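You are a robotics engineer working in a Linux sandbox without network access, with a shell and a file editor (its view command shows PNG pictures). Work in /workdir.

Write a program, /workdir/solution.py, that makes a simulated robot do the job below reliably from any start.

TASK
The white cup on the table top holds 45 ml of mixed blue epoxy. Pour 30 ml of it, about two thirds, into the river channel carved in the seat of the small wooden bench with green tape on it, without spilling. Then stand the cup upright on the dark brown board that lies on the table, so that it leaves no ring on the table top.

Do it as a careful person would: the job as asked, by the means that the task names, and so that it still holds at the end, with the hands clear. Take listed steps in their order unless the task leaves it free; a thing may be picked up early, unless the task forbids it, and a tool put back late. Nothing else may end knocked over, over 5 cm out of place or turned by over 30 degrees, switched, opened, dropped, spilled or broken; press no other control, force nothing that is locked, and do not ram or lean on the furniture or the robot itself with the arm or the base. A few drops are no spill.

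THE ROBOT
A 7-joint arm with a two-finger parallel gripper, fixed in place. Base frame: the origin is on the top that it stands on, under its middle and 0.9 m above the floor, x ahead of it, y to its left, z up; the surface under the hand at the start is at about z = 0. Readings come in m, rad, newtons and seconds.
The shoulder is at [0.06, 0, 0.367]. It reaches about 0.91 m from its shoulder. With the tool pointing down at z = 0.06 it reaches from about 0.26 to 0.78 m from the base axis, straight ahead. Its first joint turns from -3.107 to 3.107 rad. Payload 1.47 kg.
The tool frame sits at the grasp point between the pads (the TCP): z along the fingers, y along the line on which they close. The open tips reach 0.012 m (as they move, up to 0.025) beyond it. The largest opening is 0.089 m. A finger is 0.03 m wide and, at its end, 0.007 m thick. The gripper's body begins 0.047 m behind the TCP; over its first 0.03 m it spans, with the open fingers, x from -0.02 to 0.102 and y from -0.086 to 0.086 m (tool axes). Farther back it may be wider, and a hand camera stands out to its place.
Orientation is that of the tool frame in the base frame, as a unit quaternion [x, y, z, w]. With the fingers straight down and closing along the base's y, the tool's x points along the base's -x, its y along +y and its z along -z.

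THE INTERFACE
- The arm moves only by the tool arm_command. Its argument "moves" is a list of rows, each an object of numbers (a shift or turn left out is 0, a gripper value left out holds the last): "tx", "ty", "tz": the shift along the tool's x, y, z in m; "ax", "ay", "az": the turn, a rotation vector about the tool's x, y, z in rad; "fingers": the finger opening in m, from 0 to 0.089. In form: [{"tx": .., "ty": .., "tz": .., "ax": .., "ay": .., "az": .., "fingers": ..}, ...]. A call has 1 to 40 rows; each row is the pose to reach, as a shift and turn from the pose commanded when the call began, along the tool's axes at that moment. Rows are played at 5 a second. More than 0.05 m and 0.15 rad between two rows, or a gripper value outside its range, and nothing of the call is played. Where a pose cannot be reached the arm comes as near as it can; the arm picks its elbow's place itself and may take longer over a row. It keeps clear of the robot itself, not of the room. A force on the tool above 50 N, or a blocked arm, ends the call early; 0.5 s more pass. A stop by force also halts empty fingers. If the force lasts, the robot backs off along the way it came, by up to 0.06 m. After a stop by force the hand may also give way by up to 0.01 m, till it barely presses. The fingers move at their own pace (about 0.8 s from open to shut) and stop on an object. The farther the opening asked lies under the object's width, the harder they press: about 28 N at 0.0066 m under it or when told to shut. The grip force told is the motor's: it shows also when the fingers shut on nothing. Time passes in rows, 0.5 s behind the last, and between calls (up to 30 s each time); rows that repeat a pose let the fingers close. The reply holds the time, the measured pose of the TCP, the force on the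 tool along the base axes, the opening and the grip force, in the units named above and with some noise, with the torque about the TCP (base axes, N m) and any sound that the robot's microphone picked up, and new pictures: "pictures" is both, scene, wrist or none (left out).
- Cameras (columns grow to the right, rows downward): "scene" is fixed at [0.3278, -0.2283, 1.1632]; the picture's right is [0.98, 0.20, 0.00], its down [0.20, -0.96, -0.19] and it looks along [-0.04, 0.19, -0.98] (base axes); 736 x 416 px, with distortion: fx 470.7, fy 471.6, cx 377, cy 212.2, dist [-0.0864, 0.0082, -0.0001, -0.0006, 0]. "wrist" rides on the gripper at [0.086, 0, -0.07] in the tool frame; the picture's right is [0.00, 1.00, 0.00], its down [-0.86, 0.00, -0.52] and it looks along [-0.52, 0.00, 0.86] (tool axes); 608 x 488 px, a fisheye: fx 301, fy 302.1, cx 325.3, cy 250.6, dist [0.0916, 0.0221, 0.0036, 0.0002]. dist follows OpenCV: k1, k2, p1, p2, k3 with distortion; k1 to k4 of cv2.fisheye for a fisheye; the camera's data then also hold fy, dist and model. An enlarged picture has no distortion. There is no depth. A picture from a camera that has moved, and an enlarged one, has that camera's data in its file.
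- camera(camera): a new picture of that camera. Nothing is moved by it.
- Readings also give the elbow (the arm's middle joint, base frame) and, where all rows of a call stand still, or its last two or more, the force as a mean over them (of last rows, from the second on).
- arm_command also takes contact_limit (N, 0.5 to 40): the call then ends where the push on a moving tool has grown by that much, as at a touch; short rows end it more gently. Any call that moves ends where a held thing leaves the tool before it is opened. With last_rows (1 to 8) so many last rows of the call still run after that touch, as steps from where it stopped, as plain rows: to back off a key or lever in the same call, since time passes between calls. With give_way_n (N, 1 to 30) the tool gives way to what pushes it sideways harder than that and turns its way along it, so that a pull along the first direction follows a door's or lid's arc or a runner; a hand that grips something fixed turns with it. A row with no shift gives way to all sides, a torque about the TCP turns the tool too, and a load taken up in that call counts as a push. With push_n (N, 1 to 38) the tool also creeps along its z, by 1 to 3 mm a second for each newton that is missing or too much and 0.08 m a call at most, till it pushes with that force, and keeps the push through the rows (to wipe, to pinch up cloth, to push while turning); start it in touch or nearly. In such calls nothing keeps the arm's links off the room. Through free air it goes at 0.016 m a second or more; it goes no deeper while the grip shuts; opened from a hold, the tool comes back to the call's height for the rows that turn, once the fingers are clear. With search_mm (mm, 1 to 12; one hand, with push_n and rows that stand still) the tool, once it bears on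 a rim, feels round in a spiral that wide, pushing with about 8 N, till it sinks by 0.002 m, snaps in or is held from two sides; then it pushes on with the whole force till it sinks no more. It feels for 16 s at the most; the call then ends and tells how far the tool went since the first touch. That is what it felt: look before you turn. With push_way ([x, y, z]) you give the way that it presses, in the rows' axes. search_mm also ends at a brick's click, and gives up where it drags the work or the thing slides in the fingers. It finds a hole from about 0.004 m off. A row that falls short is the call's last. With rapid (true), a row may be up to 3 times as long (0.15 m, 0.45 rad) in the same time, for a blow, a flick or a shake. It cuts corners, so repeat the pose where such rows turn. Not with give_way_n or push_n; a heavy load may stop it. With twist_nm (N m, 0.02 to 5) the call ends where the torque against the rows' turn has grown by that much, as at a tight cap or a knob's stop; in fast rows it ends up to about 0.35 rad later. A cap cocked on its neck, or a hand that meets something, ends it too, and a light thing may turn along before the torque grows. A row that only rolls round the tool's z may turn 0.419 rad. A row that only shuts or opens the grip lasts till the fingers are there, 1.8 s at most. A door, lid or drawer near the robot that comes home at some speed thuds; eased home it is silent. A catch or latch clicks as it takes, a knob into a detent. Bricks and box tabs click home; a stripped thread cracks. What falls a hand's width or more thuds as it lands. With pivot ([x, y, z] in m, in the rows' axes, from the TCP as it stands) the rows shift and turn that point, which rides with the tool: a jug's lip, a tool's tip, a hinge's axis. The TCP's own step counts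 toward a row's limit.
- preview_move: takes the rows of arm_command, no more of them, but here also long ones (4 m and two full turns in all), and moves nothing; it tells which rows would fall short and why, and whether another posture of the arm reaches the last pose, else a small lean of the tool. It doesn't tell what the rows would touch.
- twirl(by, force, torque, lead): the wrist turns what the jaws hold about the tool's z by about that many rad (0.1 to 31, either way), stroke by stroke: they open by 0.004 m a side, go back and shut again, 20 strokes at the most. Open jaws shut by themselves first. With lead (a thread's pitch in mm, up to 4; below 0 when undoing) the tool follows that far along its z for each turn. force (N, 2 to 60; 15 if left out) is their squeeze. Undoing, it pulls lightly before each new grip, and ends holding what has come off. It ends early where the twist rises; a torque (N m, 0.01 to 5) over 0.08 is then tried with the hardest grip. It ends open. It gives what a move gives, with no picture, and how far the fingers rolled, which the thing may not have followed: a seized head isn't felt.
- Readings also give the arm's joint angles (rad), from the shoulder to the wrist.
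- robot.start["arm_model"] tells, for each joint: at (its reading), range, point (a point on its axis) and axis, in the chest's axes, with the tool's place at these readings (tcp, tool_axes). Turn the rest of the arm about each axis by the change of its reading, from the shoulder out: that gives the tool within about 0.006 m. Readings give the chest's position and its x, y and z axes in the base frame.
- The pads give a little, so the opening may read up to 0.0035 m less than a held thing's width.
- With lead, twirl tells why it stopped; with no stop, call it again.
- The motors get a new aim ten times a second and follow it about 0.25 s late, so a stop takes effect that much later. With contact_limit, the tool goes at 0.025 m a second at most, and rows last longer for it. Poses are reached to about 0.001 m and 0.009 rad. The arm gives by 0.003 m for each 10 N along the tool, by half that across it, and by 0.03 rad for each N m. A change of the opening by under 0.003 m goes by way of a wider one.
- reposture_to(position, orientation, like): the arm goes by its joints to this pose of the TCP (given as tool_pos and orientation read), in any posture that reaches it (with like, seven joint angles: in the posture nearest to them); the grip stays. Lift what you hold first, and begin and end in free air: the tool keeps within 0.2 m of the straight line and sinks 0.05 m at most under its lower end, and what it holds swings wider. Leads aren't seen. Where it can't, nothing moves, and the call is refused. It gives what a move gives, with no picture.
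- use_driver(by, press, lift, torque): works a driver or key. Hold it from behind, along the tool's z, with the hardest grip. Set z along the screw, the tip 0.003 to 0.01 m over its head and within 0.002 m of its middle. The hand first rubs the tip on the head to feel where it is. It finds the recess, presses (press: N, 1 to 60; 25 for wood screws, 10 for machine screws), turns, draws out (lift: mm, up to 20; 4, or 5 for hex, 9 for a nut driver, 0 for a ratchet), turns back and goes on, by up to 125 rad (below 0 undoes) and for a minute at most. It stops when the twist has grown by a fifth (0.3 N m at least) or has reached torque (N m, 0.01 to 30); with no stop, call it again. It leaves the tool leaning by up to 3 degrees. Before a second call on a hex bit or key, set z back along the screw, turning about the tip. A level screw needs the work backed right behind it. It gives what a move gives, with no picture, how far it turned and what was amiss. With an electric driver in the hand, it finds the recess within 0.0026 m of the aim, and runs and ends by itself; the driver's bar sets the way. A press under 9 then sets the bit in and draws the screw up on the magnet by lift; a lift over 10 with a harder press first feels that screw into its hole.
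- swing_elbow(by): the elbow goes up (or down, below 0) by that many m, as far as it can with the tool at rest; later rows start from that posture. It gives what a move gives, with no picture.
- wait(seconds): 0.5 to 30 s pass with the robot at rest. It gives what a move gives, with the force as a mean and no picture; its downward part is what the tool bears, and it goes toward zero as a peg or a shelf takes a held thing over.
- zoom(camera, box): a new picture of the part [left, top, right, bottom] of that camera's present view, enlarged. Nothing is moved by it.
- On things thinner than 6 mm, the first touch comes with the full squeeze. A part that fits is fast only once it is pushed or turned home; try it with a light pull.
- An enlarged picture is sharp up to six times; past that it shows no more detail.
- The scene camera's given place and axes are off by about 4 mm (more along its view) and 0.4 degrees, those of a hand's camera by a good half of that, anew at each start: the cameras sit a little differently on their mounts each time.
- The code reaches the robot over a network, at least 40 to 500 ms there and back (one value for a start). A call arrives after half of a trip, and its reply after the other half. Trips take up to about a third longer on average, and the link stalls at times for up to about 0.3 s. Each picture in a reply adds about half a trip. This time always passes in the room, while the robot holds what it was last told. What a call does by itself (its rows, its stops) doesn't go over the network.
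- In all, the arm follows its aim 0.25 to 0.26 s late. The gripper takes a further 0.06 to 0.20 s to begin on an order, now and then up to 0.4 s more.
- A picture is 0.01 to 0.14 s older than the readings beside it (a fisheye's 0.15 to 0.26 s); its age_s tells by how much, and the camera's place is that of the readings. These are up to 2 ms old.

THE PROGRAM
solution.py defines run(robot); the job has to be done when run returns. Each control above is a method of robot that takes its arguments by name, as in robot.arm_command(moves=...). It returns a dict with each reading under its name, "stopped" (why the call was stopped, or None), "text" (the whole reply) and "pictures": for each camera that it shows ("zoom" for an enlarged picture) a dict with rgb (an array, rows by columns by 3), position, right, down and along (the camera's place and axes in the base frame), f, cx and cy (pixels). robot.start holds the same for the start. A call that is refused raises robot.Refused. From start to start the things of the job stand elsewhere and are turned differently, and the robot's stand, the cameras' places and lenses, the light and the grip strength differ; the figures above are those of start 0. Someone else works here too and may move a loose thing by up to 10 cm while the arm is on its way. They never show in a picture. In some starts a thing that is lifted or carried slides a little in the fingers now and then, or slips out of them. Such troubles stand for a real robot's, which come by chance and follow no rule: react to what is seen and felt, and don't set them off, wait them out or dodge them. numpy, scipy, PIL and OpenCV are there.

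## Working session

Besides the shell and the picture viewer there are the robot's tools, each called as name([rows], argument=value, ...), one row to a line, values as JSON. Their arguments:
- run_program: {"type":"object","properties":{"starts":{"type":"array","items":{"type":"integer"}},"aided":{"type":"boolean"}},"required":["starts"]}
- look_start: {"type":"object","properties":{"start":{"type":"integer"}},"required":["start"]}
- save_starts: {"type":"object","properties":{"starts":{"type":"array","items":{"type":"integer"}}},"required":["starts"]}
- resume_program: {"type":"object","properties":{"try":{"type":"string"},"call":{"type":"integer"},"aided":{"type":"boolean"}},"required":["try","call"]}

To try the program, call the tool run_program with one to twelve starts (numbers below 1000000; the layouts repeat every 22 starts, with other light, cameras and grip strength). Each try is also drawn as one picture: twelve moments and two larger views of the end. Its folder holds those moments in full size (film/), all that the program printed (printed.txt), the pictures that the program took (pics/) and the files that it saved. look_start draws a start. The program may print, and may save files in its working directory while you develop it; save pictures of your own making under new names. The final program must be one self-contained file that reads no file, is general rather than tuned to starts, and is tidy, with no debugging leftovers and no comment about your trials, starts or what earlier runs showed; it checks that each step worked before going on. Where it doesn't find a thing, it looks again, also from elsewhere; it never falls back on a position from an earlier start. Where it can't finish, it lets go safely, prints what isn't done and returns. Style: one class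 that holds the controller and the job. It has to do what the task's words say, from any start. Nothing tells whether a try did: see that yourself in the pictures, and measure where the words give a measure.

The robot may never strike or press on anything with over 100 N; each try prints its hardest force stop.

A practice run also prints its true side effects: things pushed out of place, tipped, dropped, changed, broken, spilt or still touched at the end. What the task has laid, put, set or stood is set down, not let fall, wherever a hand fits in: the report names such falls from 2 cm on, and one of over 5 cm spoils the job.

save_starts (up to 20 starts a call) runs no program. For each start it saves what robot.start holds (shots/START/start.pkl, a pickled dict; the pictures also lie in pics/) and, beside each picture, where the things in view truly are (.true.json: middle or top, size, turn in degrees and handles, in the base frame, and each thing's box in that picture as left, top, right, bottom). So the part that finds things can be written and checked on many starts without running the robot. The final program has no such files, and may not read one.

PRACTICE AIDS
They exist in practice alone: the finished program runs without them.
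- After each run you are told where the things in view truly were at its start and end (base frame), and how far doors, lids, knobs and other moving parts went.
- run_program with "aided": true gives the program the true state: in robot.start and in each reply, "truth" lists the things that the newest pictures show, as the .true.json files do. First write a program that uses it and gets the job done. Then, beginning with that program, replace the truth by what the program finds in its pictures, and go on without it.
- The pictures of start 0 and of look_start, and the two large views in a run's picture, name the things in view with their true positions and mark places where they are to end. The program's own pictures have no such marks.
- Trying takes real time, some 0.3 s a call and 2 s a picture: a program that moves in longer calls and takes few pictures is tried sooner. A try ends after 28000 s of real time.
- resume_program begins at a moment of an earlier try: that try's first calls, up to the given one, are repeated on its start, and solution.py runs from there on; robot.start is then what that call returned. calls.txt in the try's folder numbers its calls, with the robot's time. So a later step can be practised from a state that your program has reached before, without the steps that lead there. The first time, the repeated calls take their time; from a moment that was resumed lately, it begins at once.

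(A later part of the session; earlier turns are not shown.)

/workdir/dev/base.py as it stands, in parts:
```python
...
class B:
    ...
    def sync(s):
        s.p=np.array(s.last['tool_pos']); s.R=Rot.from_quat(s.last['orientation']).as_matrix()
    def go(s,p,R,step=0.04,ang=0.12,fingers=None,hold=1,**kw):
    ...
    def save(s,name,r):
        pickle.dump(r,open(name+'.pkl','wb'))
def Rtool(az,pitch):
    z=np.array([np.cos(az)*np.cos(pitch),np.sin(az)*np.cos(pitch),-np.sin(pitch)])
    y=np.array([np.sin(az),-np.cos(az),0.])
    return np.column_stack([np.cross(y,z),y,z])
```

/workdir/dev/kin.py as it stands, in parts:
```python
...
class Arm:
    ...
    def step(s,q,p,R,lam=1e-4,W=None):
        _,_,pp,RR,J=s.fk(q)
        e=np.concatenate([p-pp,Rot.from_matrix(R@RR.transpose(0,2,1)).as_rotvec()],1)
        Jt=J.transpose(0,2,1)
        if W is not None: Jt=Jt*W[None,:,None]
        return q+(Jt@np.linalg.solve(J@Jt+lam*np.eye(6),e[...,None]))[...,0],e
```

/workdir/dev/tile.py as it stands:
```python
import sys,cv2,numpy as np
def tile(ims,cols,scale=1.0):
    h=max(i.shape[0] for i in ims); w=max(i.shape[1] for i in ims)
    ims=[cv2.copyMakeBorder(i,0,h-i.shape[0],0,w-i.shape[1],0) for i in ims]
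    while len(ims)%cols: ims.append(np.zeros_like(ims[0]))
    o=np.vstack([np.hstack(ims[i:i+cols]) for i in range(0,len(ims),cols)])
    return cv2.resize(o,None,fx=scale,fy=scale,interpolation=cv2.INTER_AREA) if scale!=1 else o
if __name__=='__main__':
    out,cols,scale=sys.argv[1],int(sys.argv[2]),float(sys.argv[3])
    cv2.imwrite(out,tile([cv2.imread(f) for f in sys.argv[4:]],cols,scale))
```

```bash
cd /workdir; cat > dev/cam.py <<'E'
import numpy as np, cv2
class View:
    def __init__(s,pic):
        s.rgb=np.asarray(pic['rgb']); s.pos=np.array(pic['position'],float)
        s.R=np.array([pic['right'],pic['down'],pic['along']],float)
        s.f=np.array([pic['f'],pic.get('fy',pic['f'])]); s.c=np.array([pic['cx'],pic['cy']])
        s.dist=np.array(pic.get('dist',[]),float); s.model=pic.get('model') if len(s.dist) else None
    def project(s,P):
        P=np.asarray(P,float); c=(P-s.pos)@s.R.T
        if s.model=='fisheye':
            r=np.hypot(c[...,0],c[...,1])+1e-12; t=np.arctan2(r,c[...,2]); k=s.dist; t2=t*t
            xy=c[...,:2]*(t*(1+t2*(k[0]+t2*(k[1]+t2*(k[2]+t2*k[3]))))/r)[...,None]
        else:
            xy=c[...,:2]/np.maximum(c[...,2:],1e-6)
            if s.model:
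                k1,k2,p1,p2,k3=s.dist; x,y=xy[...,0],xy[...,1]; r2=x*x+y*y; g=1+r2*(k1+r2*(k2+r2*k3))
                xy=np.stack([x*g+2*p1*x*y+p2*(r2+2*x*x),y*g+p1*(r2+2*y*y)+2*p2*x*y],-1)
        return xy*s.f+s.c
    def ray(s,uv):
        uv=np.asarray(uv,float); K=np.array([[s.f[0],0,s.c[0]],[0,s.f[1],s.c[1]],[0,0,1]]); u=uv.reshape(-1,1,2)
        if s.model=='fisheye': xy=cv2.fisheye.undistortPoints(u,K,s.dist)
        elif s.model: xy=cv2.undistortPoints(u,K,s.dist)
        else: xy=(u-s.c)/s.f
        xy=xy.reshape(uv.shape); d=np.concatenate([xy,np.ones_like(xy[...,:1])],-1)@s.R
        return d/np.linalg.norm(d,axis=-1,keepdims=True)
    def hit(s,uv,z):
        d=s.ray(uv); return s.pos+d*((z-s.pos[2])/d[...,2:])
    def sample(s,P,img=None):
        uv=s.project(P).astype(np.float32)
        return cv2.remap(s.rgb if img is None else img,uv[...,0],uv[...,1],cv2.INTER_LINEAR)
    def box(s,P,m=5):
        uv=s.project(P).reshape(-1,2); h,w=s.rgb.shape[:2]
        lo=np.maximum(uv.min(0)-m,0); hi=np.minimum(uv.max(0)+m,[w-1,h-1])
        return [int(lo[0]),int(lo[1]),int(hi[0]),int(hi[1])]
def circ(c,r,z,n=72):
    a=np.linspace(0,2*np.pi,n,endpoint=False); return np.stack([c[0]+r*np.cos(a),c[1]+r*np.sin(a),z+0*a],-1)
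E
cat dev/base.py dev/kin.py dev/cam.py > solution.py; cat >> solution.py <<'E'
def run(robot):
    b=B(robot)
    T={t['name']:t for t in robot.start['truth']}
    c=np.array(T['mixing cup']['centre']); c[2]=0
    az=np.arctan2(c[1],c[0]-0.06); u=np.array([np.cos(az),np.sin(az),0])
    a=Arm(robot.start)
    def ik(p,R,q):
        q=np.array([q],float)
        for i in range(200):
            q2,e=a.step(q,p[None],R[None],1e-3); q=q+np.clip(q2-q,-.1,.1)
        return q[0]
    p=c+[0,0,0.35]; R=Rtool(az,np.radians(70))
    q=ik(p,R,[az,0,0,1.6,0,1.2,0]); print(q)
    r=robot.reposture_to(position=p.tolist(),orientation=Rot.from_matrix(R).as_quat().tolist(),like=q.tolist()); print(r['text']); b.last=r; b.sync()
    def look(name,p,R,**kw):
        r=b.go(p,R,pictures='both',hold=3,**kw); print(name,r['joint angles'],r['finger_gap'],r['grip_force']); b.save(name,r)
        v=View(r['pictures']['wrist'])
        z=robot.zoom(camera='wrist',box=v.box(np.vstack([circ(c,.046,.1),circ(c,.035,0)]))); b.save(name+'z',z)
        return r
    look('top',c+[0,0,0.2]-0.086*u,Rtool(az,np.radians(90)))
    look('top2',c+[0,0,0.16]-0.06*u,Rtool(az,np.radians(60)))
    look('side1',c+[0,0,0.12]-0.12*u,Rtool(az,np.radians(30)))
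    look('side2',c+[0,0,0.14]-0.2*u,Rtool(az,np.radians(20)))
    look('side3',c+[0,0,0.10]-0.07*u,Rtool(az,np.radians(40)))
    r=look('side4',c+[0,0,0.072]-0.012*u,Rtool(az,np.radians(40)),contact_limit=3); print(r['text'])
    v=View(r['pictures']['scene'])
    z=robot.zoom(camera='scene',box=v.box(np.vstack([circ(c-.1*u,.2,.1),circ(c,.1,0)]))); b.save('sz',z)
E
```

```text
(no output)
```

run_program(starts=[9], aided=true)

```text
start 9: the program ran to its end; ended at 18 s after 14 calls; force stops 0; side effects: none; picture: runs/004_start9/film.png
truly, at the start (base frame, m): mixing cup middle [0.569, -0.169, 0.047], turned 108.0 degrees; model bench middle [0.764, -0.056, 0.1], turned -70.0 degrees; walnut offcut middle [0.622, -0.474, 0.01], turned 142.0 degrees
truly, at the end (base frame, m): mixing cup middle [0.57, -0.169, 0.047], turned 108.0 degrees; model bench middle [0.764, -0.056, 0.1], turned -70.0 degrees; walnut offcut middle [0.622, -0.474, 0.01], turned 142.0 degrees; long tape strip middle [0.733, -0.136, 0.178], turned -70.0 degrees; short tape strip middle [0.657, 0.028, 0.183], turned -70.0 degrees; cam clamp lever middle [0.272, -0.226, 0.016], turned to 0.0 degrees (shut 0.0, open 90.0); rasp disc middle [0.283, -0.057, 0.101], turned to 0.0 degrees (shut 0.0, open 360.0); angle grinder middle [0.328, 0.055, 0.043], turned 68.0 degrees
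truly, parts that move: rasp disc turns from 0 (shut) to 360 (open) degrees: 0 at the start, 0 to 0 on the way, 0 at the end; cam clamp lever turns from 0 (shut) to 90 (open) degrees: 0 at the start, 0 to 0 on the way, 0 at the end
[-3.20623711e-01 -2.39075882e-02 -3.80614377e-05  2.12167100e+00
 -4.21757096e-05  6.94599630e-01 -6.32331250e-06]
time_s: 3.3
tool_pos: [0.5688, -0.1688, 0.35]
orientation: [0.973, -0.155, 0.17, 0.028]
ft_force: [0.2, -0.1, 0.4]
torque: [0.0, -0.03, -0.02]
finger_gap: 0.089
grip_force: 0.0
joint angles: [-0.724, -0.024, 0.401, 2.119, 0.014, 0.702, -0.014]
elbow: [0.1041, -0.0128, 0.6623]
chest position: [-0.0, 0.0, 0.367]
chest axes: [[1.0, 0.0, 0.0], [0.0, 1.0, 0.0], [0.0, 0.0, 1.0]]
top [-0.691, 0.133, 0.374, 2.293, -0.065, 0.721, 0.052] 0.089 0.1
top2 [-0.115, 0.234, -0.305, 2.611, -0.454, -0.244, 0.407] 0.089 0.1
side1 [0.101, 0.93, -0.368, 2.763, 0.019, -1.532, 0.353] 0.089 0.0
side2 [1.025, 1.702, -0.709, 2.944, 0.499, -1.653, 1.518] 0.089 0.1
side3 [0.827, 1.635, -1.218, 2.531, -0.372, -1.36, 1.56] 0.089 0.0
stopped stopped in row 3: the force on the tool changed by as much as was asked; the commanded pose now lies on the row's line, as far along as the tool got
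side4 [0.716, 1.656, -1.206, 2.302, -0.374, -1.241, 1.58] 0.089 0.1
time_s: 17.9
tool_pos: [0.5646, -0.168, 0.0675]
orientation: [0.897, -0.147, 0.411, 0.066]
ft_force: [0.0, -1.0, -0.8]
torque: [0.03, -0.04, -0.02]
finger_gap: 0.089
grip_force: 0.1
joint angles: [0.716, 1.656, -1.206, 2.302, -0.374, -1.241, 1.58]
elbow: [0.3112, 0.1512, 0.3219]
joints allow a turn about the tool's z of: [5.061, -5.061]
chest position: [-0.0, 0.0, 0.367]
chest axes: [[1.0, 0.0, 0.0], [0.0, 1.0, 0.0], [0.0, 0.0, 1.0]]
stopped in row 3: the force on the tool changed by as much as was asked; the commanded pose now lies on the row's line, as far along as the tool got
```

```bash
cd /workdir; cat > dev/tp.py <<'E'
import sys,pickle,cv2; sys.path.insert(0,'dev')
from tile import tile
out,cols,scale,d=sys.argv[1],int(sys.argv[2]),float(sys.argv[3]),sys.argv[4]
ims=[]
for n in sys.argv[5:]:
    n,_,c=n.partition(':'); r=pickle.load(open(f'{d}/{n}.pkl','rb'))['pictures']
    ims.append(r[c or list(r)[-1]]['rgb'][:,:,::-1].copy())
cv2.imwrite(out,tile(ims,cols,scale))
E
python3 dev/tp.py out/a.png 3 0.8 runs/004_start9 topz top2z side1z side2z side3z side4:wrist side4:scene sz side2:scene
```

```text
(no output)
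```

View /workdir/out/a.png

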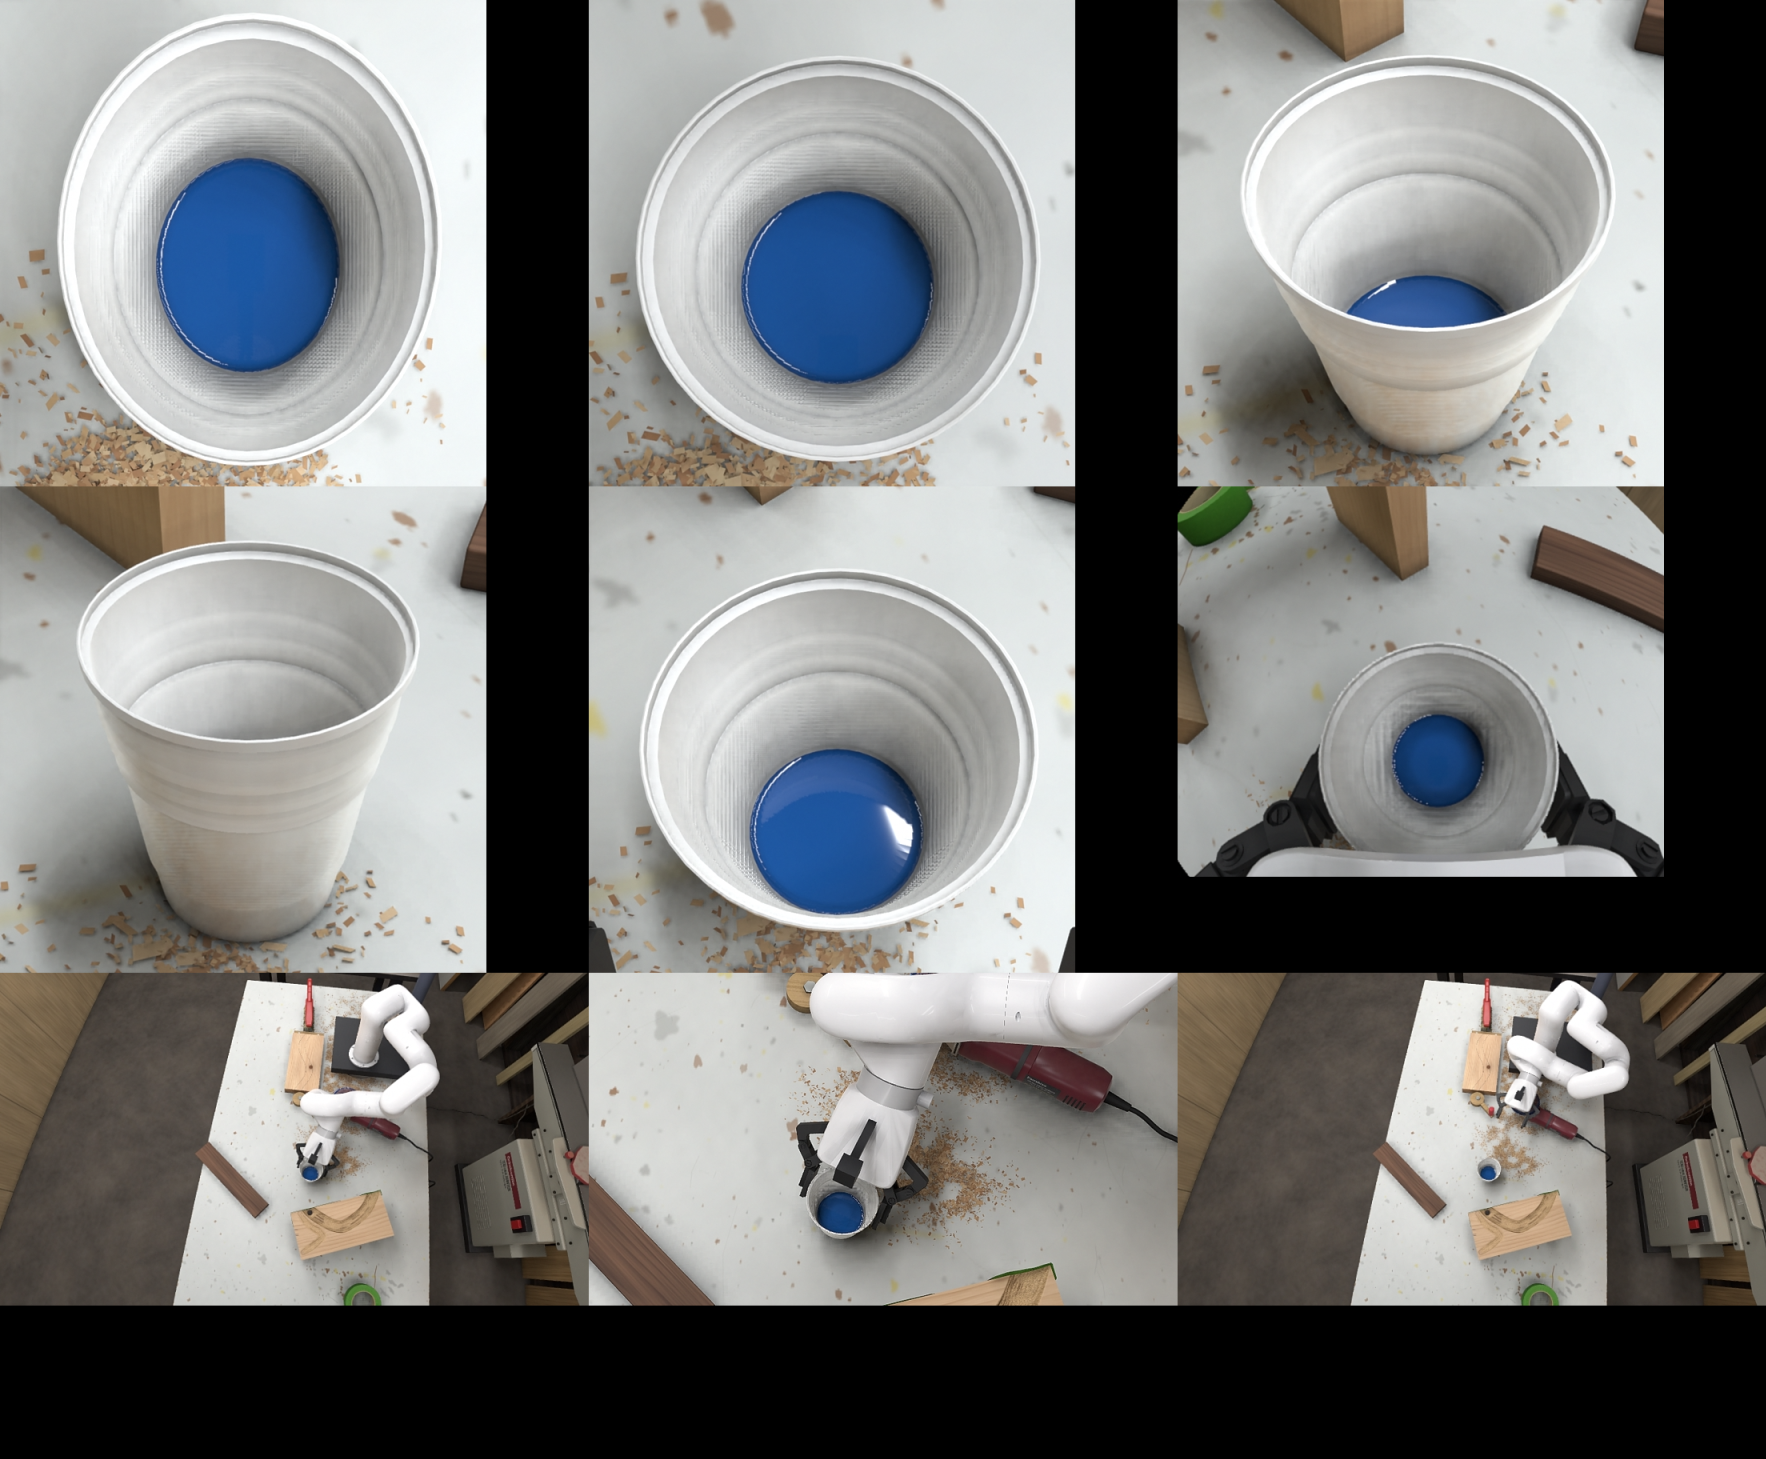

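```bash
cd /workdir; cat > dev/t2.py <<'E'
import pickle,sys; sys.path.insert(0,'dev')
from cam import *; from tile import tile
from scipy.optimize import least_squares
np.set_printoptions(precision=4,suppress=True,linewidth=150)
D='runs/004_start9/'
V={n:View(pickle.load(open(D+n+'z.pkl','rb'))['pictures']['zoom']) for n in ['top','top2','side1','side2','side3','side4']}
for n,v in V.items(): print(n,v.pos,v.R[2],v.f)
def liq(v):
    im=v.rgb.astype(float); m=((im[...,2]-im[...,0])/(im[...,2]+im[...,0]+1)>0.2).astype(np.uint8)
    c=max(cv2.findContours(m,cv2.RETR_EXTERNAL,cv2.CHAIN_APPROX_NONE)[0],key=cv2.contourArea)[:,0].astype(float)
    return c
L={n:liq(V[n]) for n in ['top','top2','side3']}
def res(x): return np.concatenate([np.linalg.norm(V[n].hit(c,x[2])[:,:2]-x[:2],axis=1)-x[3] for n,c in L.items()])*1000
o=least_squares(res,[.569,-.169,.02,.03],loss='soft_l1',f_scale=.2); print('liquid',o.x,np.std(o.fun))
# rim: strongest edge
x=np.array([.569,-.169,.095,.0435])
for it in range(3):
    E={}
    for n in ['top','top2','side1','side2','side3']:
        v=V[n]; rs=x[3]+np.linspace(-.004,.004,81)/(it+1)
        P=np.stack([circ(x,r,x[2],180) for r in rs],1); g=v.sample(P).astype(float).mean(2)
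        if it==0: cv2.imwrite(f'out/rim_{n}.png',g.T)
        d=cv2.GaussianBlur(g,(0,0),1.5); k=d.argmax(1)
        E[n]=v.project(P[np.arange(180),k])
    def res(x): return np.concatenate([np.linalg.norm(V[n].hit(c,x[2])[:,:2]-x[:2],axis=1)-x[3] for n,c in E.items()])*1000
    o=least_squares(res,x,loss='cauchy',f_scale=.3); x=o.x; print('rim',x,np.median(abs(o.fun)))
ims=[]
for n in ['side1','side2']:
    v=V[n]; u=x[:2]-v.pos[:2]; u/=np.linalg.norm(u); w=np.array([-u[1],u[0]])
    im=cv2.resize(v.rgb[:,:,::-1],None,fx=1.6,fy=1.6,interpolation=cv2.INTER_CUBIC)
    for z in np.arange(0,0.0951,0.01):
        r=0.0275+(0.0415-0.0275)*z/0.095
        for p in v.project(circ(x,r,z,200)): cv2.circle(im,(int(p[0]*1.6),int(p[1]*1.6)),0,(0,0,255),-1)
    ims.append(im)
cv2.imwrite('out/a.png',tile(ims,2))
E
python3 dev/t2.py
```

```text
top [ 0.5677 -0.1695  0.2702] [-0.4843  0.1697 -0.8583] [819.3 819.3]
top2 [ 0.5484 -0.1636  0.2636] [-0.015   0.0091 -0.9998] [978.3 978.3]
side1 [ 0.4377 -0.1251  0.2285] [ 0.4573 -0.1529 -0.8761] [981.2 981.2]
side2 [ 0.3545 -0.0974  0.2429] [ 0.5811 -0.1943 -0.7902] [1246.2 1246.2]
side3 [ 0.5132 -0.1508  0.2062] [ 0.2953 -0.0979 -0.9504] [706.2 706.2]
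side4 [ 0.5665 -0.1695  0.1784] [ 0.2951 -0.0977 -0.9505] [413. 413.]
liquid [ 0.5676 -0.1694  0.0199  0.0297] 0.4663166406302889
rim [ 0.5676 -0.17    0.093   0.0435] 0.20545328394150006
rim [ 0.5676 -0.1699  0.093   0.0436] 0.15882403294159922
rim [ 0.5676 -0.1699  0.093   0.0436] 0.16020484258786466[ WARN:0@1.074] global loadsave.cpp:1063 imwrite_ Unsupported depth image for selected encoder is fallbacked to CV_8U.
```

View /workdir/out/a.png

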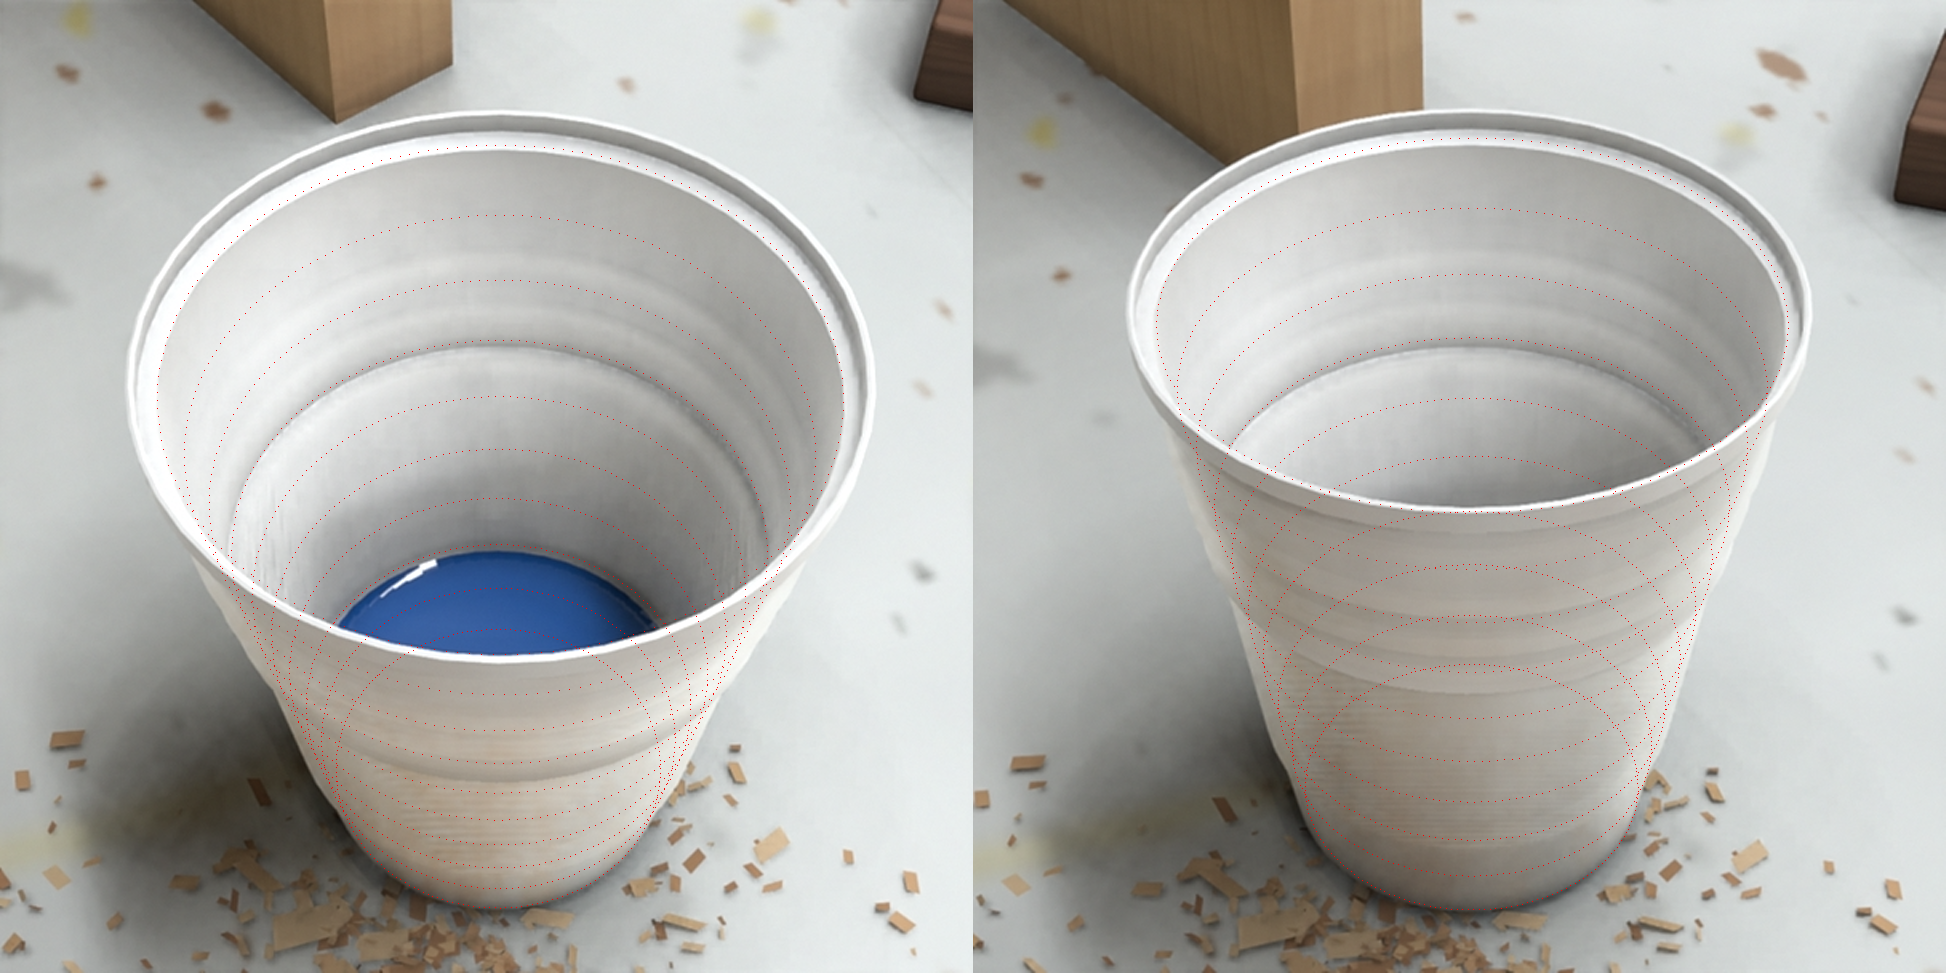

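```bash
cd /workdir; cat > dev/t3.py <<'E'
import pickle,sys; sys.path.insert(0,'dev')
from cam import *; from tile import tile
np.set_printoptions(precision=4,suppress=True,linewidth=200)
D='runs/003_start0/'
V={n:View(list(pickle.load(open(D+n+'.pkl','rb'))['pictures'].values())[-1]) for n in ['z_bench','bench1','bench2','bench3','bench4','bench5']}
c=np.array([.336,-.207]); y=np.radians(95); ex=np.array([np.cos(y),np.sin(y)]); ey=np.array([-ex[1],ex[0]])
X,Y=np.meshgrid(np.arange(-.17,.17,.0005),np.arange(.09,-.09,-.0005))
def rect(v,z): return v.sample(np.dstack([c[0]+X*ex[0]+Y*ey[0],c[1]+X*ex[1]+Y*ey[1],z+0*X]))
ims=[]
for n in ['z_bench','bench2']:
    im=rect(V[n],.2)[:,:,::-1].copy()
    for x in np.arange(-.16,.161,.02):
        for yy in np.arange(-.08,.081,.02): cv2.circle(im,(int(round((x+.17)/.0005)),int(round((.09-yy)/.0005))),2 if abs(x)>1e-6 and abs(yy)>1e-6 else 3,(255,0,0),-1)
    ims.append(im)
zs=np.arange(.17,.21,.0005); cost=[]
for z in zs:
    g=[rect(V[n],z).astype(np.float32).mean(2) for n in ['bench1','bench2','bench3','bench4','bench5']]
    g=[cv2.GaussianBlur(a,(0,0),1)-cv2.GaussianBlur(a,(0,0),5) for a in g]
    cost.append(cv2.GaussianBlur(np.std(g,0)/(np.sqrt(cv2.GaussianBlur(np.mean(np.square(g),0),(0,0),6))+.1),(0,0),6))
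Z=zs[np.argmin(cost,0)]
ims.append(cv2.applyColorMap(np.uint8((Z-.17)/.04*255),cv2.COLORMAP_JET))
cv2.imwrite('out/a.png',tile(ims,2))
for x in (-.08,-.04,0,.04): print(x,(Z[30:330:8,int((x+.17)/.0005)]*1000).round().astype(int))
E
python3 dev/t3.py
```

```text
-0.08 [173 175 210 170 185 198 199 199 199 199 199 199 200 200 200 200 199 199 198 197 197 191 190 190 190 190 190 191 191 195 197 198 198 196 194 196 182 178]
-0.04 [170 170 197 195 210 170 189 199 199 199 199 200 200 199 198 197 194 192 191 191 190 190 190 191 196 199 199 199 199 199 199 199 199 199 199 200 198 177]
0 [176 182 194 196 197 204 208 175 199 200 200 199 199 198 197 191 191 191 191 191 192 194 199 200 200 200 200 200 200 200 200 200 200 199 197 195 191 188]
0.04 [180 170 210 198 198 198 201 170 173 199 200 200 200 200 200 200 199 198 196 193 191 190 190 190 190 190 192 194 197 198 199 199 200 200 200 200 199 200]
```

View /workdir/out/a.png

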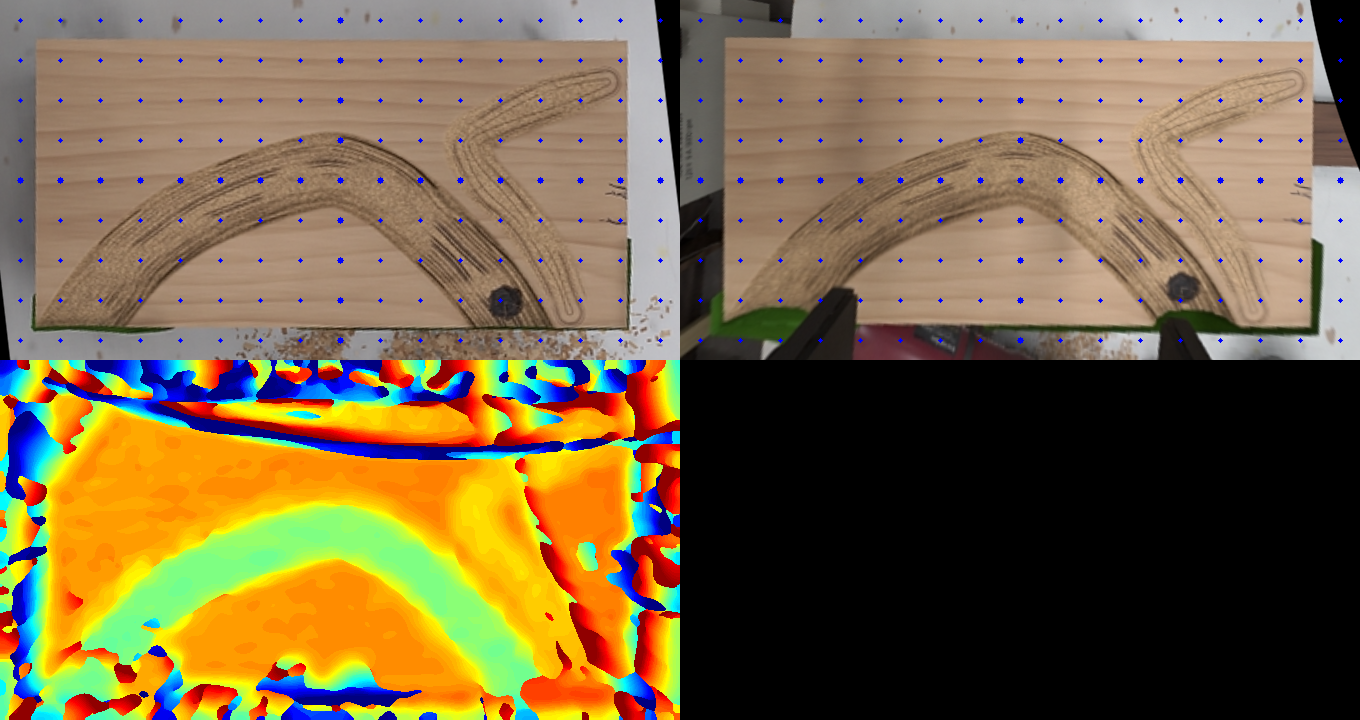

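```bash
cd /workdir; cat dev/base.py dev/kin.py dev/cam.py > solution.py; cat >> solution.py <<'E'
def run(robot):
    b=B(robot)
    T={t['name']:t for t in robot.start['truth']}
    c=np.array(T['mixing cup']['centre']); c[2]=0
    az=np.arctan2(c[1],c[0]-0.06); u=np.array([np.cos(az),np.sin(az),0])
    a=Arm(robot.start)
    def ik(p,R,q):
        q=np.array([q],float)
        for i in range(200):
            q2,e=a.step(q,p[None],R[None],1e-3); q=q+np.clip(q2-q,-.1,.1)
        return q[0]
    R=Rtool(az,np.radians(40)); p=c+[0,0,0.35]
    q=ik(p,R,[az,0,0,1.6,0,1.2,0]); print(q)
    r=robot.reposture_to(position=p.tolist(),orientation=Rot.from_matrix(R).as_quat().tolist(),like=q.tolist()); b.last=r; b.sync()
    def look(name,p,R,**kw):
        r=b.go(p,R,pictures='wrist',**kw); print(name,r['time_s'],r['joint angles'],r['finger_gap'],r['grip_force'],r.get('mean force'),r['tool_pos']); b.save(name,r)
        return r
    g=c+[0,0,0.066]-0.008*R[:,2]
    look('pre',g-0.07*R[:,2],R,hold=3)
    look('at',g,R,hold=3,step=0.01)
    r=robot.wait(seconds=10); print(r['mean force'])
    r=look('grip',g,R,fingers=0.06,hold=8); print(r['text']); print(r['truth'])
    r=look('lift',g+[0,0,.25],R,hold=3); print(r['truth'])
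    r=robot.wait(seconds=10); print(r['mean force'])
    bc=np.array(T['model bench']['centre']); y=np.radians(T['model bench']['yaw'])
    tgt=np.array([bc[0],bc[1],0.2])+Rot.from_rotvec([0,0,y]).apply([-0.002,0.007,0])
    az2=np.arctan2(tgt[1],tgt[0]-.06); R2=Rtool(az2,np.radians(40)); u2=np.array([np.cos(az2),np.sin(az2),0])
    lip=R.T@(c+[0,0,.094]+.0435*u-g)
    def pose(t,h):
        Rt=Rot.from_rotvec(np.radians(t)*np.array([-u2[1],u2[0],0])).as_matrix()@R2
        return tgt+[0,0,h]-Rt@lip,Rt
    look('over',*pose(0,.13))
    look('t30',*pose(30,.09))
    look('t50',*pose(50,.04),hold=5)
    for t in (56,60,62,64,66,68,70,72):
        r=look(f't{t}',*pose(t,.03),hold=5)
        r=robot.wait(seconds=5); print(r['mean force'])
        r=robot.camera(camera='wrist'); b.save(f't{t}w',r)
    print(r['truth'])
    r=robot.camera(camera='scene'); v=View(r['pictures']['scene'])
    z=robot.zoom(camera='scene',box=v.box(circ(tgt,.17,.2))); b.save('sz',z)
    look('b50',*pose(50,.04),hold=10)
    look('b30',*pose(30,.09))
    look('b0',*pose(0,.13),hold=10)
    r=robot.wait(seconds=10); print(r['mean force'])
    z=robot.zoom(camera='wrist',box=[200,230,450,460]); b.save('endz',z)
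    p,R=pose(0,.13)
    look('away',p+[0,-.25,0],R)
    z=robot.zoom(camera='scene',box=v.box(circ(tgt,.17,.2))); b.save('sz2',z)
E
```

```text
(no output)
```

run_program(starts=[11], aided=true)

```text
start 11: the program ran to its end; ended at 121 s after 43 calls; force stops 0; side effects: none; picture: runs/005_start11/film.png
truly, at the start (base frame, m): mixing cup middle [0.735, -0.355, 0.047], turned -3.0 degrees; model bench middle [0.567, -0.076, 0.1], turned -153.0 degrees; walnut offcut middle [0.543, -0.502, 0.01], turned 98.0 degrees; long tape strip middle [0.481, -0.055, 0.178], turned -153.0 degrees
truly, at the end (base frame, m): mixing cup middle [0.735, -0.355, 0.047], turned -3.0 degrees; model bench middle [0.583, -0.089, 0.1], turned -146.0 degrees; walnut offcut middle [0.543, -0.502, 0.01], turned 98.0 degrees; long tape strip middle [0.493, -0.077, 0.178], turned -146.0 degrees; short tape strip middle [0.641, 0.034, 0.183], turned -146.0 degrees; cam clamp lever middle [0.222, -0.226, 0.016], turned to 0.0 degrees (shut 0.0, open 90.0); rasp disc middle [0.233, -0.057, 0.101], turned to 0.0 degrees (shut 0.0, open 360.0)
truly, parts that move: rasp disc turns from 0 (shut) to 360 (open) degrees: 0 at the start, 0 to 0 on the way, 0 at the end; grinder switch slides from 0 (shut) to 12 (open) mm: 0 at the start, 0 to 0 on the way, 0 at the end; cam clamp lever turns from 0 (shut) to 90 (open) degrees: 0 at the start, 0 to 0 on the way, 0 at the end
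[0.5291, -0.0756, 0.2627]
[-0.06, 0.02, 0.03]
t66 70.6 [0.374, 0.361, -0.611, 1.798, 0.19, 1.333, -0.148] 0.0598 0.1 [-0.04, -0.21, 0.07] [0.5307, -0.0761, 0.2652]
[0.0, -0.06, -0.03]
t68 78.0 [0.358, 0.4, -0.604, 1.744, 0.199, 1.391, -0.154] 0.0598 0.0 [-0.1, 0.34, -0.24] [0.5322, -0.0753, 0.2662]
[-0.1, -0.08, -0.04]
t70 85.5 [0.34, 0.435, -0.599, 1.689, 0.208, 1.449, -0.162] 0.0598 0.0 [0.09, -0.12, 0.22] [0.5331, -0.0765, 0.2679]
[0.02, -0.05, -0.01]
t72 92.9 [0.321, 0.469, -0.592, 1.641, 0.216, 1.497, -0.169] 0.0598 0.1 [0.0, -0.13, 0.28] [0.535, -0.0766, 0.2686]
[0.12, -0.1, -0.07]
[{'name': 'mixing cup', 'centre': [0.735, -0.355, 0.047], 'size': [0.088, 0.086, 0.095], 'yaw': -3.0, 'tilt': 0, 'foot_top_z': [0.0, 0.095]}, {'name': 'model bench', 'centre': [0.583, -0.089, 0.1], 'size': [0.296, 0.144, 0.2], 'yaw': -146.0, 'tilt': 0, 'foot_top_z': [0.0, 0.2]}, {'name': 'walnut offcut', 'centre': [0.543, -0.502, 0.01], 'size': [0.073, 0.354, 0.019], 'yaw': 98.0, 'tilt': 0, 'foot_top_z': [0.0, 0.019]}, {'name': 'long tape strip', 'centre': [0.493, -0.077, 0.178], 'size': [0.181, 0.054, 0.037], 'yaw': -146.0, 'tilt': 90, 'foot_top_z': [0.151, 0.205]}, {'name': 'short tape strip', 'centre': [0.641, 0.034, 0.183], 'size': [0.072, 0.055, 0.018], 'yaw': -146.0, 'tilt': 90, 'foot_top_z': [0.156, 0.211]}, {'name': 'rasp disc', 'centre': [0.233, -0.057, 0.101], 'moves': 'turns', 'axis': [0.0, 0.0, 1.0], 'pivot': [0.233, -0.057, 0.1], 'now': 0.0, 'shut_open': [0.0, 360.0]}, {'name': 'angle grinder', 'centre': [0.278, 0.055, 0.043], 'size': [0.308, 0.071, 0.086], 'yaw': 68.0, 'tilt': 0, 'foot_top_z': [0.0, 0.086]}, {'name': 'grinder switch', 'centre': [0.235, 0.042, 0.037], 'handles': [[0.229, 0.041, 0.037]], 'moves': 'slides', 'axis': [0.37, 0.93, 0.0], 'now': 0.0, 'shut_open': [0.0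, 0.012]}, {'name': 'cam clamp lever', 'centre': [0.222, -0.226, 0.016], 'handles': [[0.263, -0.183, 0.045]], 'moves': 'turns', 'axis': [0.0, 0.0, -1.0], 'pivot': [0.201, -0.245, 0.01], 'now': 0.0, 'shut_open': [0.0, 90.0]}]
b50 102.2 [0.461, 0.091, -0.632, 2.152, 0.066, 0.918, -0.045] 0.0598 0.0 [-0.07, -0.25, -0.01] [0.5225, -0.0745, 0.2611]
b30 103.7 [0.424, -0.222, -0.586, 2.464, -0.237, 0.527, 0.173] 0.0598 0.1 None [0.5165, -0.0736, 0.2929]
b0 107.4 [-0.763, -0.223, 0.44, 2.786, -0.571, -0.363, 0.501] 0.0598 0.1 [0.05, 0.07, 0.06] [0.5221, -0.0746, 0.3057]
[0.03, -0.04, -0.05]
away 120.4 [-0.984, 0.307, 0.017, 2.049, -1.724, -0.586, 1.157] 0.0598 0.1 None [0.5232, -0.3238, 0.3065]
```

```bash
cd /workdir; cut -c1-260 runs/005_start11/printed.txt | head -30;  python3 dev/tp.py out/a.png 3 0.7 runs/005_start11 pre at grip lift over sz
```

```text
[-4.84150281e-01  5.64303788e-01 -1.58017752e-04  1.62762494e+00
  5.87517799e-04  7.70622732e-02 -6.62582194e-04]
stopped stopped in row 9: the arm was blocked (hand on something outside); the commanded pose is now the measured one
pre 5.9 [-0.499, 0.88, 0.012, 1.827, 0.003, -0.48, -0.016] 0.0889 0.0 [1.2, -1.43, 3.25] [0.6913, -0.3366, 0.145]
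stopped stopped in row 3: the arm was blocked (hand on something outside); the commanded pose is now the measured one
at 7.9 [-0.496, 0.878, 0.003, 1.778, 0.009, -0.454, -0.016] 0.0889 0.0 None [0.7038, -0.3471, 0.1623]
[-0.02, 0.05, 0.08]
stopped stopped in row 3: the arm was blocked (hand on something outside); the commanded pose is now the measured one
grip 19.6 [-0.494, 0.958, 0.003, 1.658, 0.01, -0.431, -0.012] 0.0598 0.0 None [0.724, -0.3578, 0.155]
time_s: 19.6
tool_pos: [0.724, -0.3578, 0.155]
orientation: [0.861, -0.217, 0.446, 0.113]
ft_force: [0.0, 0.2, 0.4]
torque: [0.01, -0.01, -0.01]
finger_gap: 0.0598
grip_force: 0.0
joint angles: [-0.494, 0.958, 0.003, 1.658, 0.01, -0.431, -0.012]
elbow: [0.2962, -0.1271, 0.4923]
joints allow a turn about the tool's z of: [5.585, -5.585]
the wrist leant on something, up to 50 N
chest position: [0.0001, 0.0001, 0.3671]
chest axes: [[1.0, 0.0, 0.0001], [0.0, 1.0, -0.0001], [-0.0001, 0.0001, 1.0]]
hardest press of base, trunk or arm so far: 53 N
stops so far: 3
stopped in row 3: the arm was blocked (hand on something outside); the commanded pose is now the measured one
[{'name': 'mixing cup', 'centre': [0.735, -0.355, 0.047], 'size': [0.088, 0.086, 0.095], 'yaw': -3.0, 'tilt': 0, 'foot_top_z': [0.0, 0.095]}, {'name': 'model bench', 'centre': [0.583, -0.089, 0.1], 'size': [0.296, 0.144, 0.2], 'yaw': -146.0, 'tilt': 0, 'foot_t
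lift 21.8 [-0.48, 0.588, -0.007, 1.686, 0.01, 0.0, -0.005] 0.0598 0.2 [-0.12, -0.1, -0.22] [0.7272, -0.3532, 0.3181]
[{'name': 'mixing cup', 'centre': [0.735, -0.355, 0.047], 'size': [0.088, 0.086, 0.095], 'yaw': -3.0, 'tilt': 0, 'foot_top_z': [0.0, 0.095]}, {'name': 'model bench', 'centre': [0.583, -0.089, 0.1], 'size': [0.296, 0.144, 0.2], 'yaw': -146.0, 'tilt': 0, 'foot_t
[-0.01, -0.02, -0.02]
over 34.9 [-0.604, -0.215, 0.314, 2.801, -0.436, -0.358, 0.377] 0.0598 0.0 None [0.5219, -0.0748, 0.3068]
```

View /workdir/out/a.png

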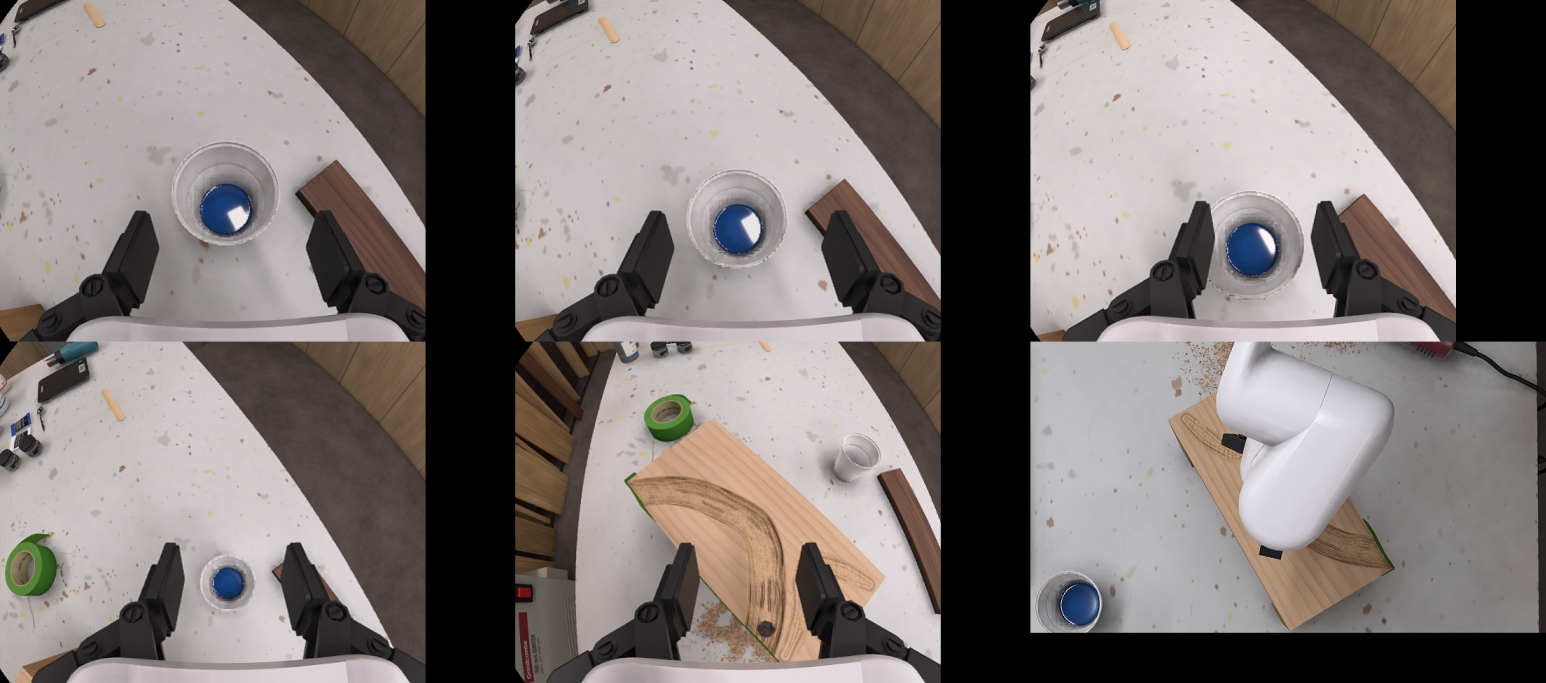

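```bash
cd /workdir; sed -i "s/print(r\['truth'\])/print([t for t in r['truth'] if 'cup' in t['name']])/g" solution.py; cp solution.py dev/exp_pour1.py
```

```text
(no output)
```

run_program(starts=[5], aided=true)

```text
start 5: the program ran to its end; ended at 140 s after 43 calls; force stops 0; side effects: mixing cup broken; mixing cup is still touched; picture: runs/006_start5/film.png
truly, at the start (base frame, m): mixing cup middle [0.596, -0.327, 0.047], turned -164.0 degrees; model bench middle [0.696, 0.106, 0.1], turned 91.0 degrees; walnut offcut middle [0.804, -0.279, 0.01], turned 19.0 degrees; rasp disc middle [0.233, -0.057, 0.101], turned to 0.0 degrees (shut 0.0, open 360.0)
truly, at the end (base frame, m): mixing cup middle [0.647, -0.154, 0.279], turned -123.0 degrees; model bench middle [0.696, 0.106, 0.1], turned 91.0 degrees; walnut offcut middle [0.804, -0.279, 0.01], turned 19.0 degrees; short tape strip middle [0.762, -0.007, 0.183], turned 91.0 degrees; long tape strip middle [0.75, 0.166, 0.178], turned 91.0 degrees
truly, parts that move: rasp disc turns from 0 (shut) to 360 (open) degrees: 0 at the start, 0 to 0 on the way, 0 at the end; cam clamp lever turns from 0 (shut) to 90 (open) degrees: 0 at the start, 0 to 0 on the way, 0 at the end
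.0001, 0.0001, 1.0]]
heard: crack
[{'name': 'mixing cup', 'centre': [0.599, -0.33, 0.047], 'size': [0.088, 0.086, 0.095], 'yaw': -164.0, 'tilt': 0, 'foot_top_z': [0.0, 0.095]}]
lift 26.9 [-0.522, 0.206, -0.026, 2.271, -0.002, -0.209, 0.009] 0.0642 10.8 [-0.07, 0.37, -0.38] [0.591, -0.3233, 0.3207]
[{'name': 'mixing cup', 'centre': [0.598, -0.328, 0.292], 'size': [0.088, 0.086, 0.095], 'yaw': -164.0, 'tilt': 0, 'foot_top_z': [0.245, 0.34]}]
[0.02, 0.0, -0.48]
over 41.2 [0.023, 0.155, 0.187, 2.389, 0.202, -0.279, -0.188] 0.0642 10.2 None [0.6423, 0.0957, 0.308]
t30 43.4 [0.546, 0.211, -0.4, 2.019, 0.14, 0.581, -0.093] 0.0642 10.1 None [0.6367, 0.0946, 0.2948]
t50 46.0 [0.466, 0.476, -0.368, 1.62, 0.185, 1.079, -0.113] 0.0642 10.8 [-0.46, 0.22, 0.31] [0.6412, 0.0957, 0.2644]
t56 48.2 [0.428, 0.579, -0.354, 1.454, 0.197, 1.248, -0.115] 0.0642 10.4 [-0.05, 0.03, -0.02] [0.6437, 0.0959, 0.2593]
[-0.21, -0.05, -0.37]
t60 56.8 [0.401, 0.653, -0.346, 1.321, 0.201, 1.375, -0.112] 0.0642 10.5 [-0.16, 0.16, -0.75] [0.6462, 0.0964, 0.2619]
[0.12, -0.15, -0.69]
t62 65.3 [0.382, 0.696, -0.339, 1.241, 0.206, 1.45, -0.112] 0.0642 10.2 [-0.01, 0.0, -0.68] [0.6467, 0.0968, 0.263]
[-0.04, -0.01, -0.59]
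t64 73.9 [0.37, 0.737, -0.335, 1.166, 0.206, 1.515, -0.106] 0.0642 9.7 [0.11, 0.05, -0.58] [0.648, 0.097, 0.2651]
[0.09, 0.05, -0.54]
t66 82.4 [0.346, 0.794, -0.326, 1.061, 0.211, 1.599, -0.103] 0.0642 10.6 [-0.1, 0.03, -0.73] [0.6497, 0.0974, 0.2668]
[-0.11, 0.1, -0.62]
t68 91.0 [0.33, 0.845, -0.319, 0.969, 0.211, 1.67, -0.096] 0.0642 10.5 [-0.26, 0.17, -0.44] [0.6508, 0.0976, 0.268]
[0.01, -0.05, -0.38]
t70 99.5 [0.298, 0.925, -0.307, 0.822, 0.218, 1.772, -0.089] 0.0642 9.9 [0.05, -0.18, -0.28] [0.6522, 0.098, 0.2691]
[-0.02, 0.01, -0.48]
t72 108.1 [0.265, 1.023, -0.297, 0.641, 0.22, 1.883, -0.075] 0.0642 10.2 [-0.26, 0.07, -0.36] [0.6536, 0.0982, 0.2709]
[0.06, -0.01, -0.33]
[{'name': 'mixing cup', 'centre': [0.629, 0.094, 0.255], 'size': [0.088, 0.086, 0.095], 'yaw': -95.0, 'tilt': 74, 'foot_top_z': [0.183, 0.327]}]
b50 119.2 [0.456, 0.478, -0.358, 1.614, 0.18, 1.082, -0.11] 0.0642 10.4 [0.04, 0.09, -0.35] [0.6413, 0.0957, 0.2642]
b30 121.1 [0.525, 0.208, -0.375, 2.016, 0.134, 0.586, -0.087] 0.0642 10.7 None [0.6369, 0.0954, 0.2957]
b0 125.1 [-0.056, 0.155, 0.288, 2.391, 0.291, -0.283, -0.272] 0.0642 10.6 [-0.09, 0.02, -0.21] [0.6411, 0.0958, 0.3082]
[-0.03, 0.01, -0.33]
away 139.2 [-1.566, 0.583, 1.21, 2.258, -0.6, -0.051, -0.173] 0.0642 10.2 None [0.6401, -0.1557, 0.308]
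```

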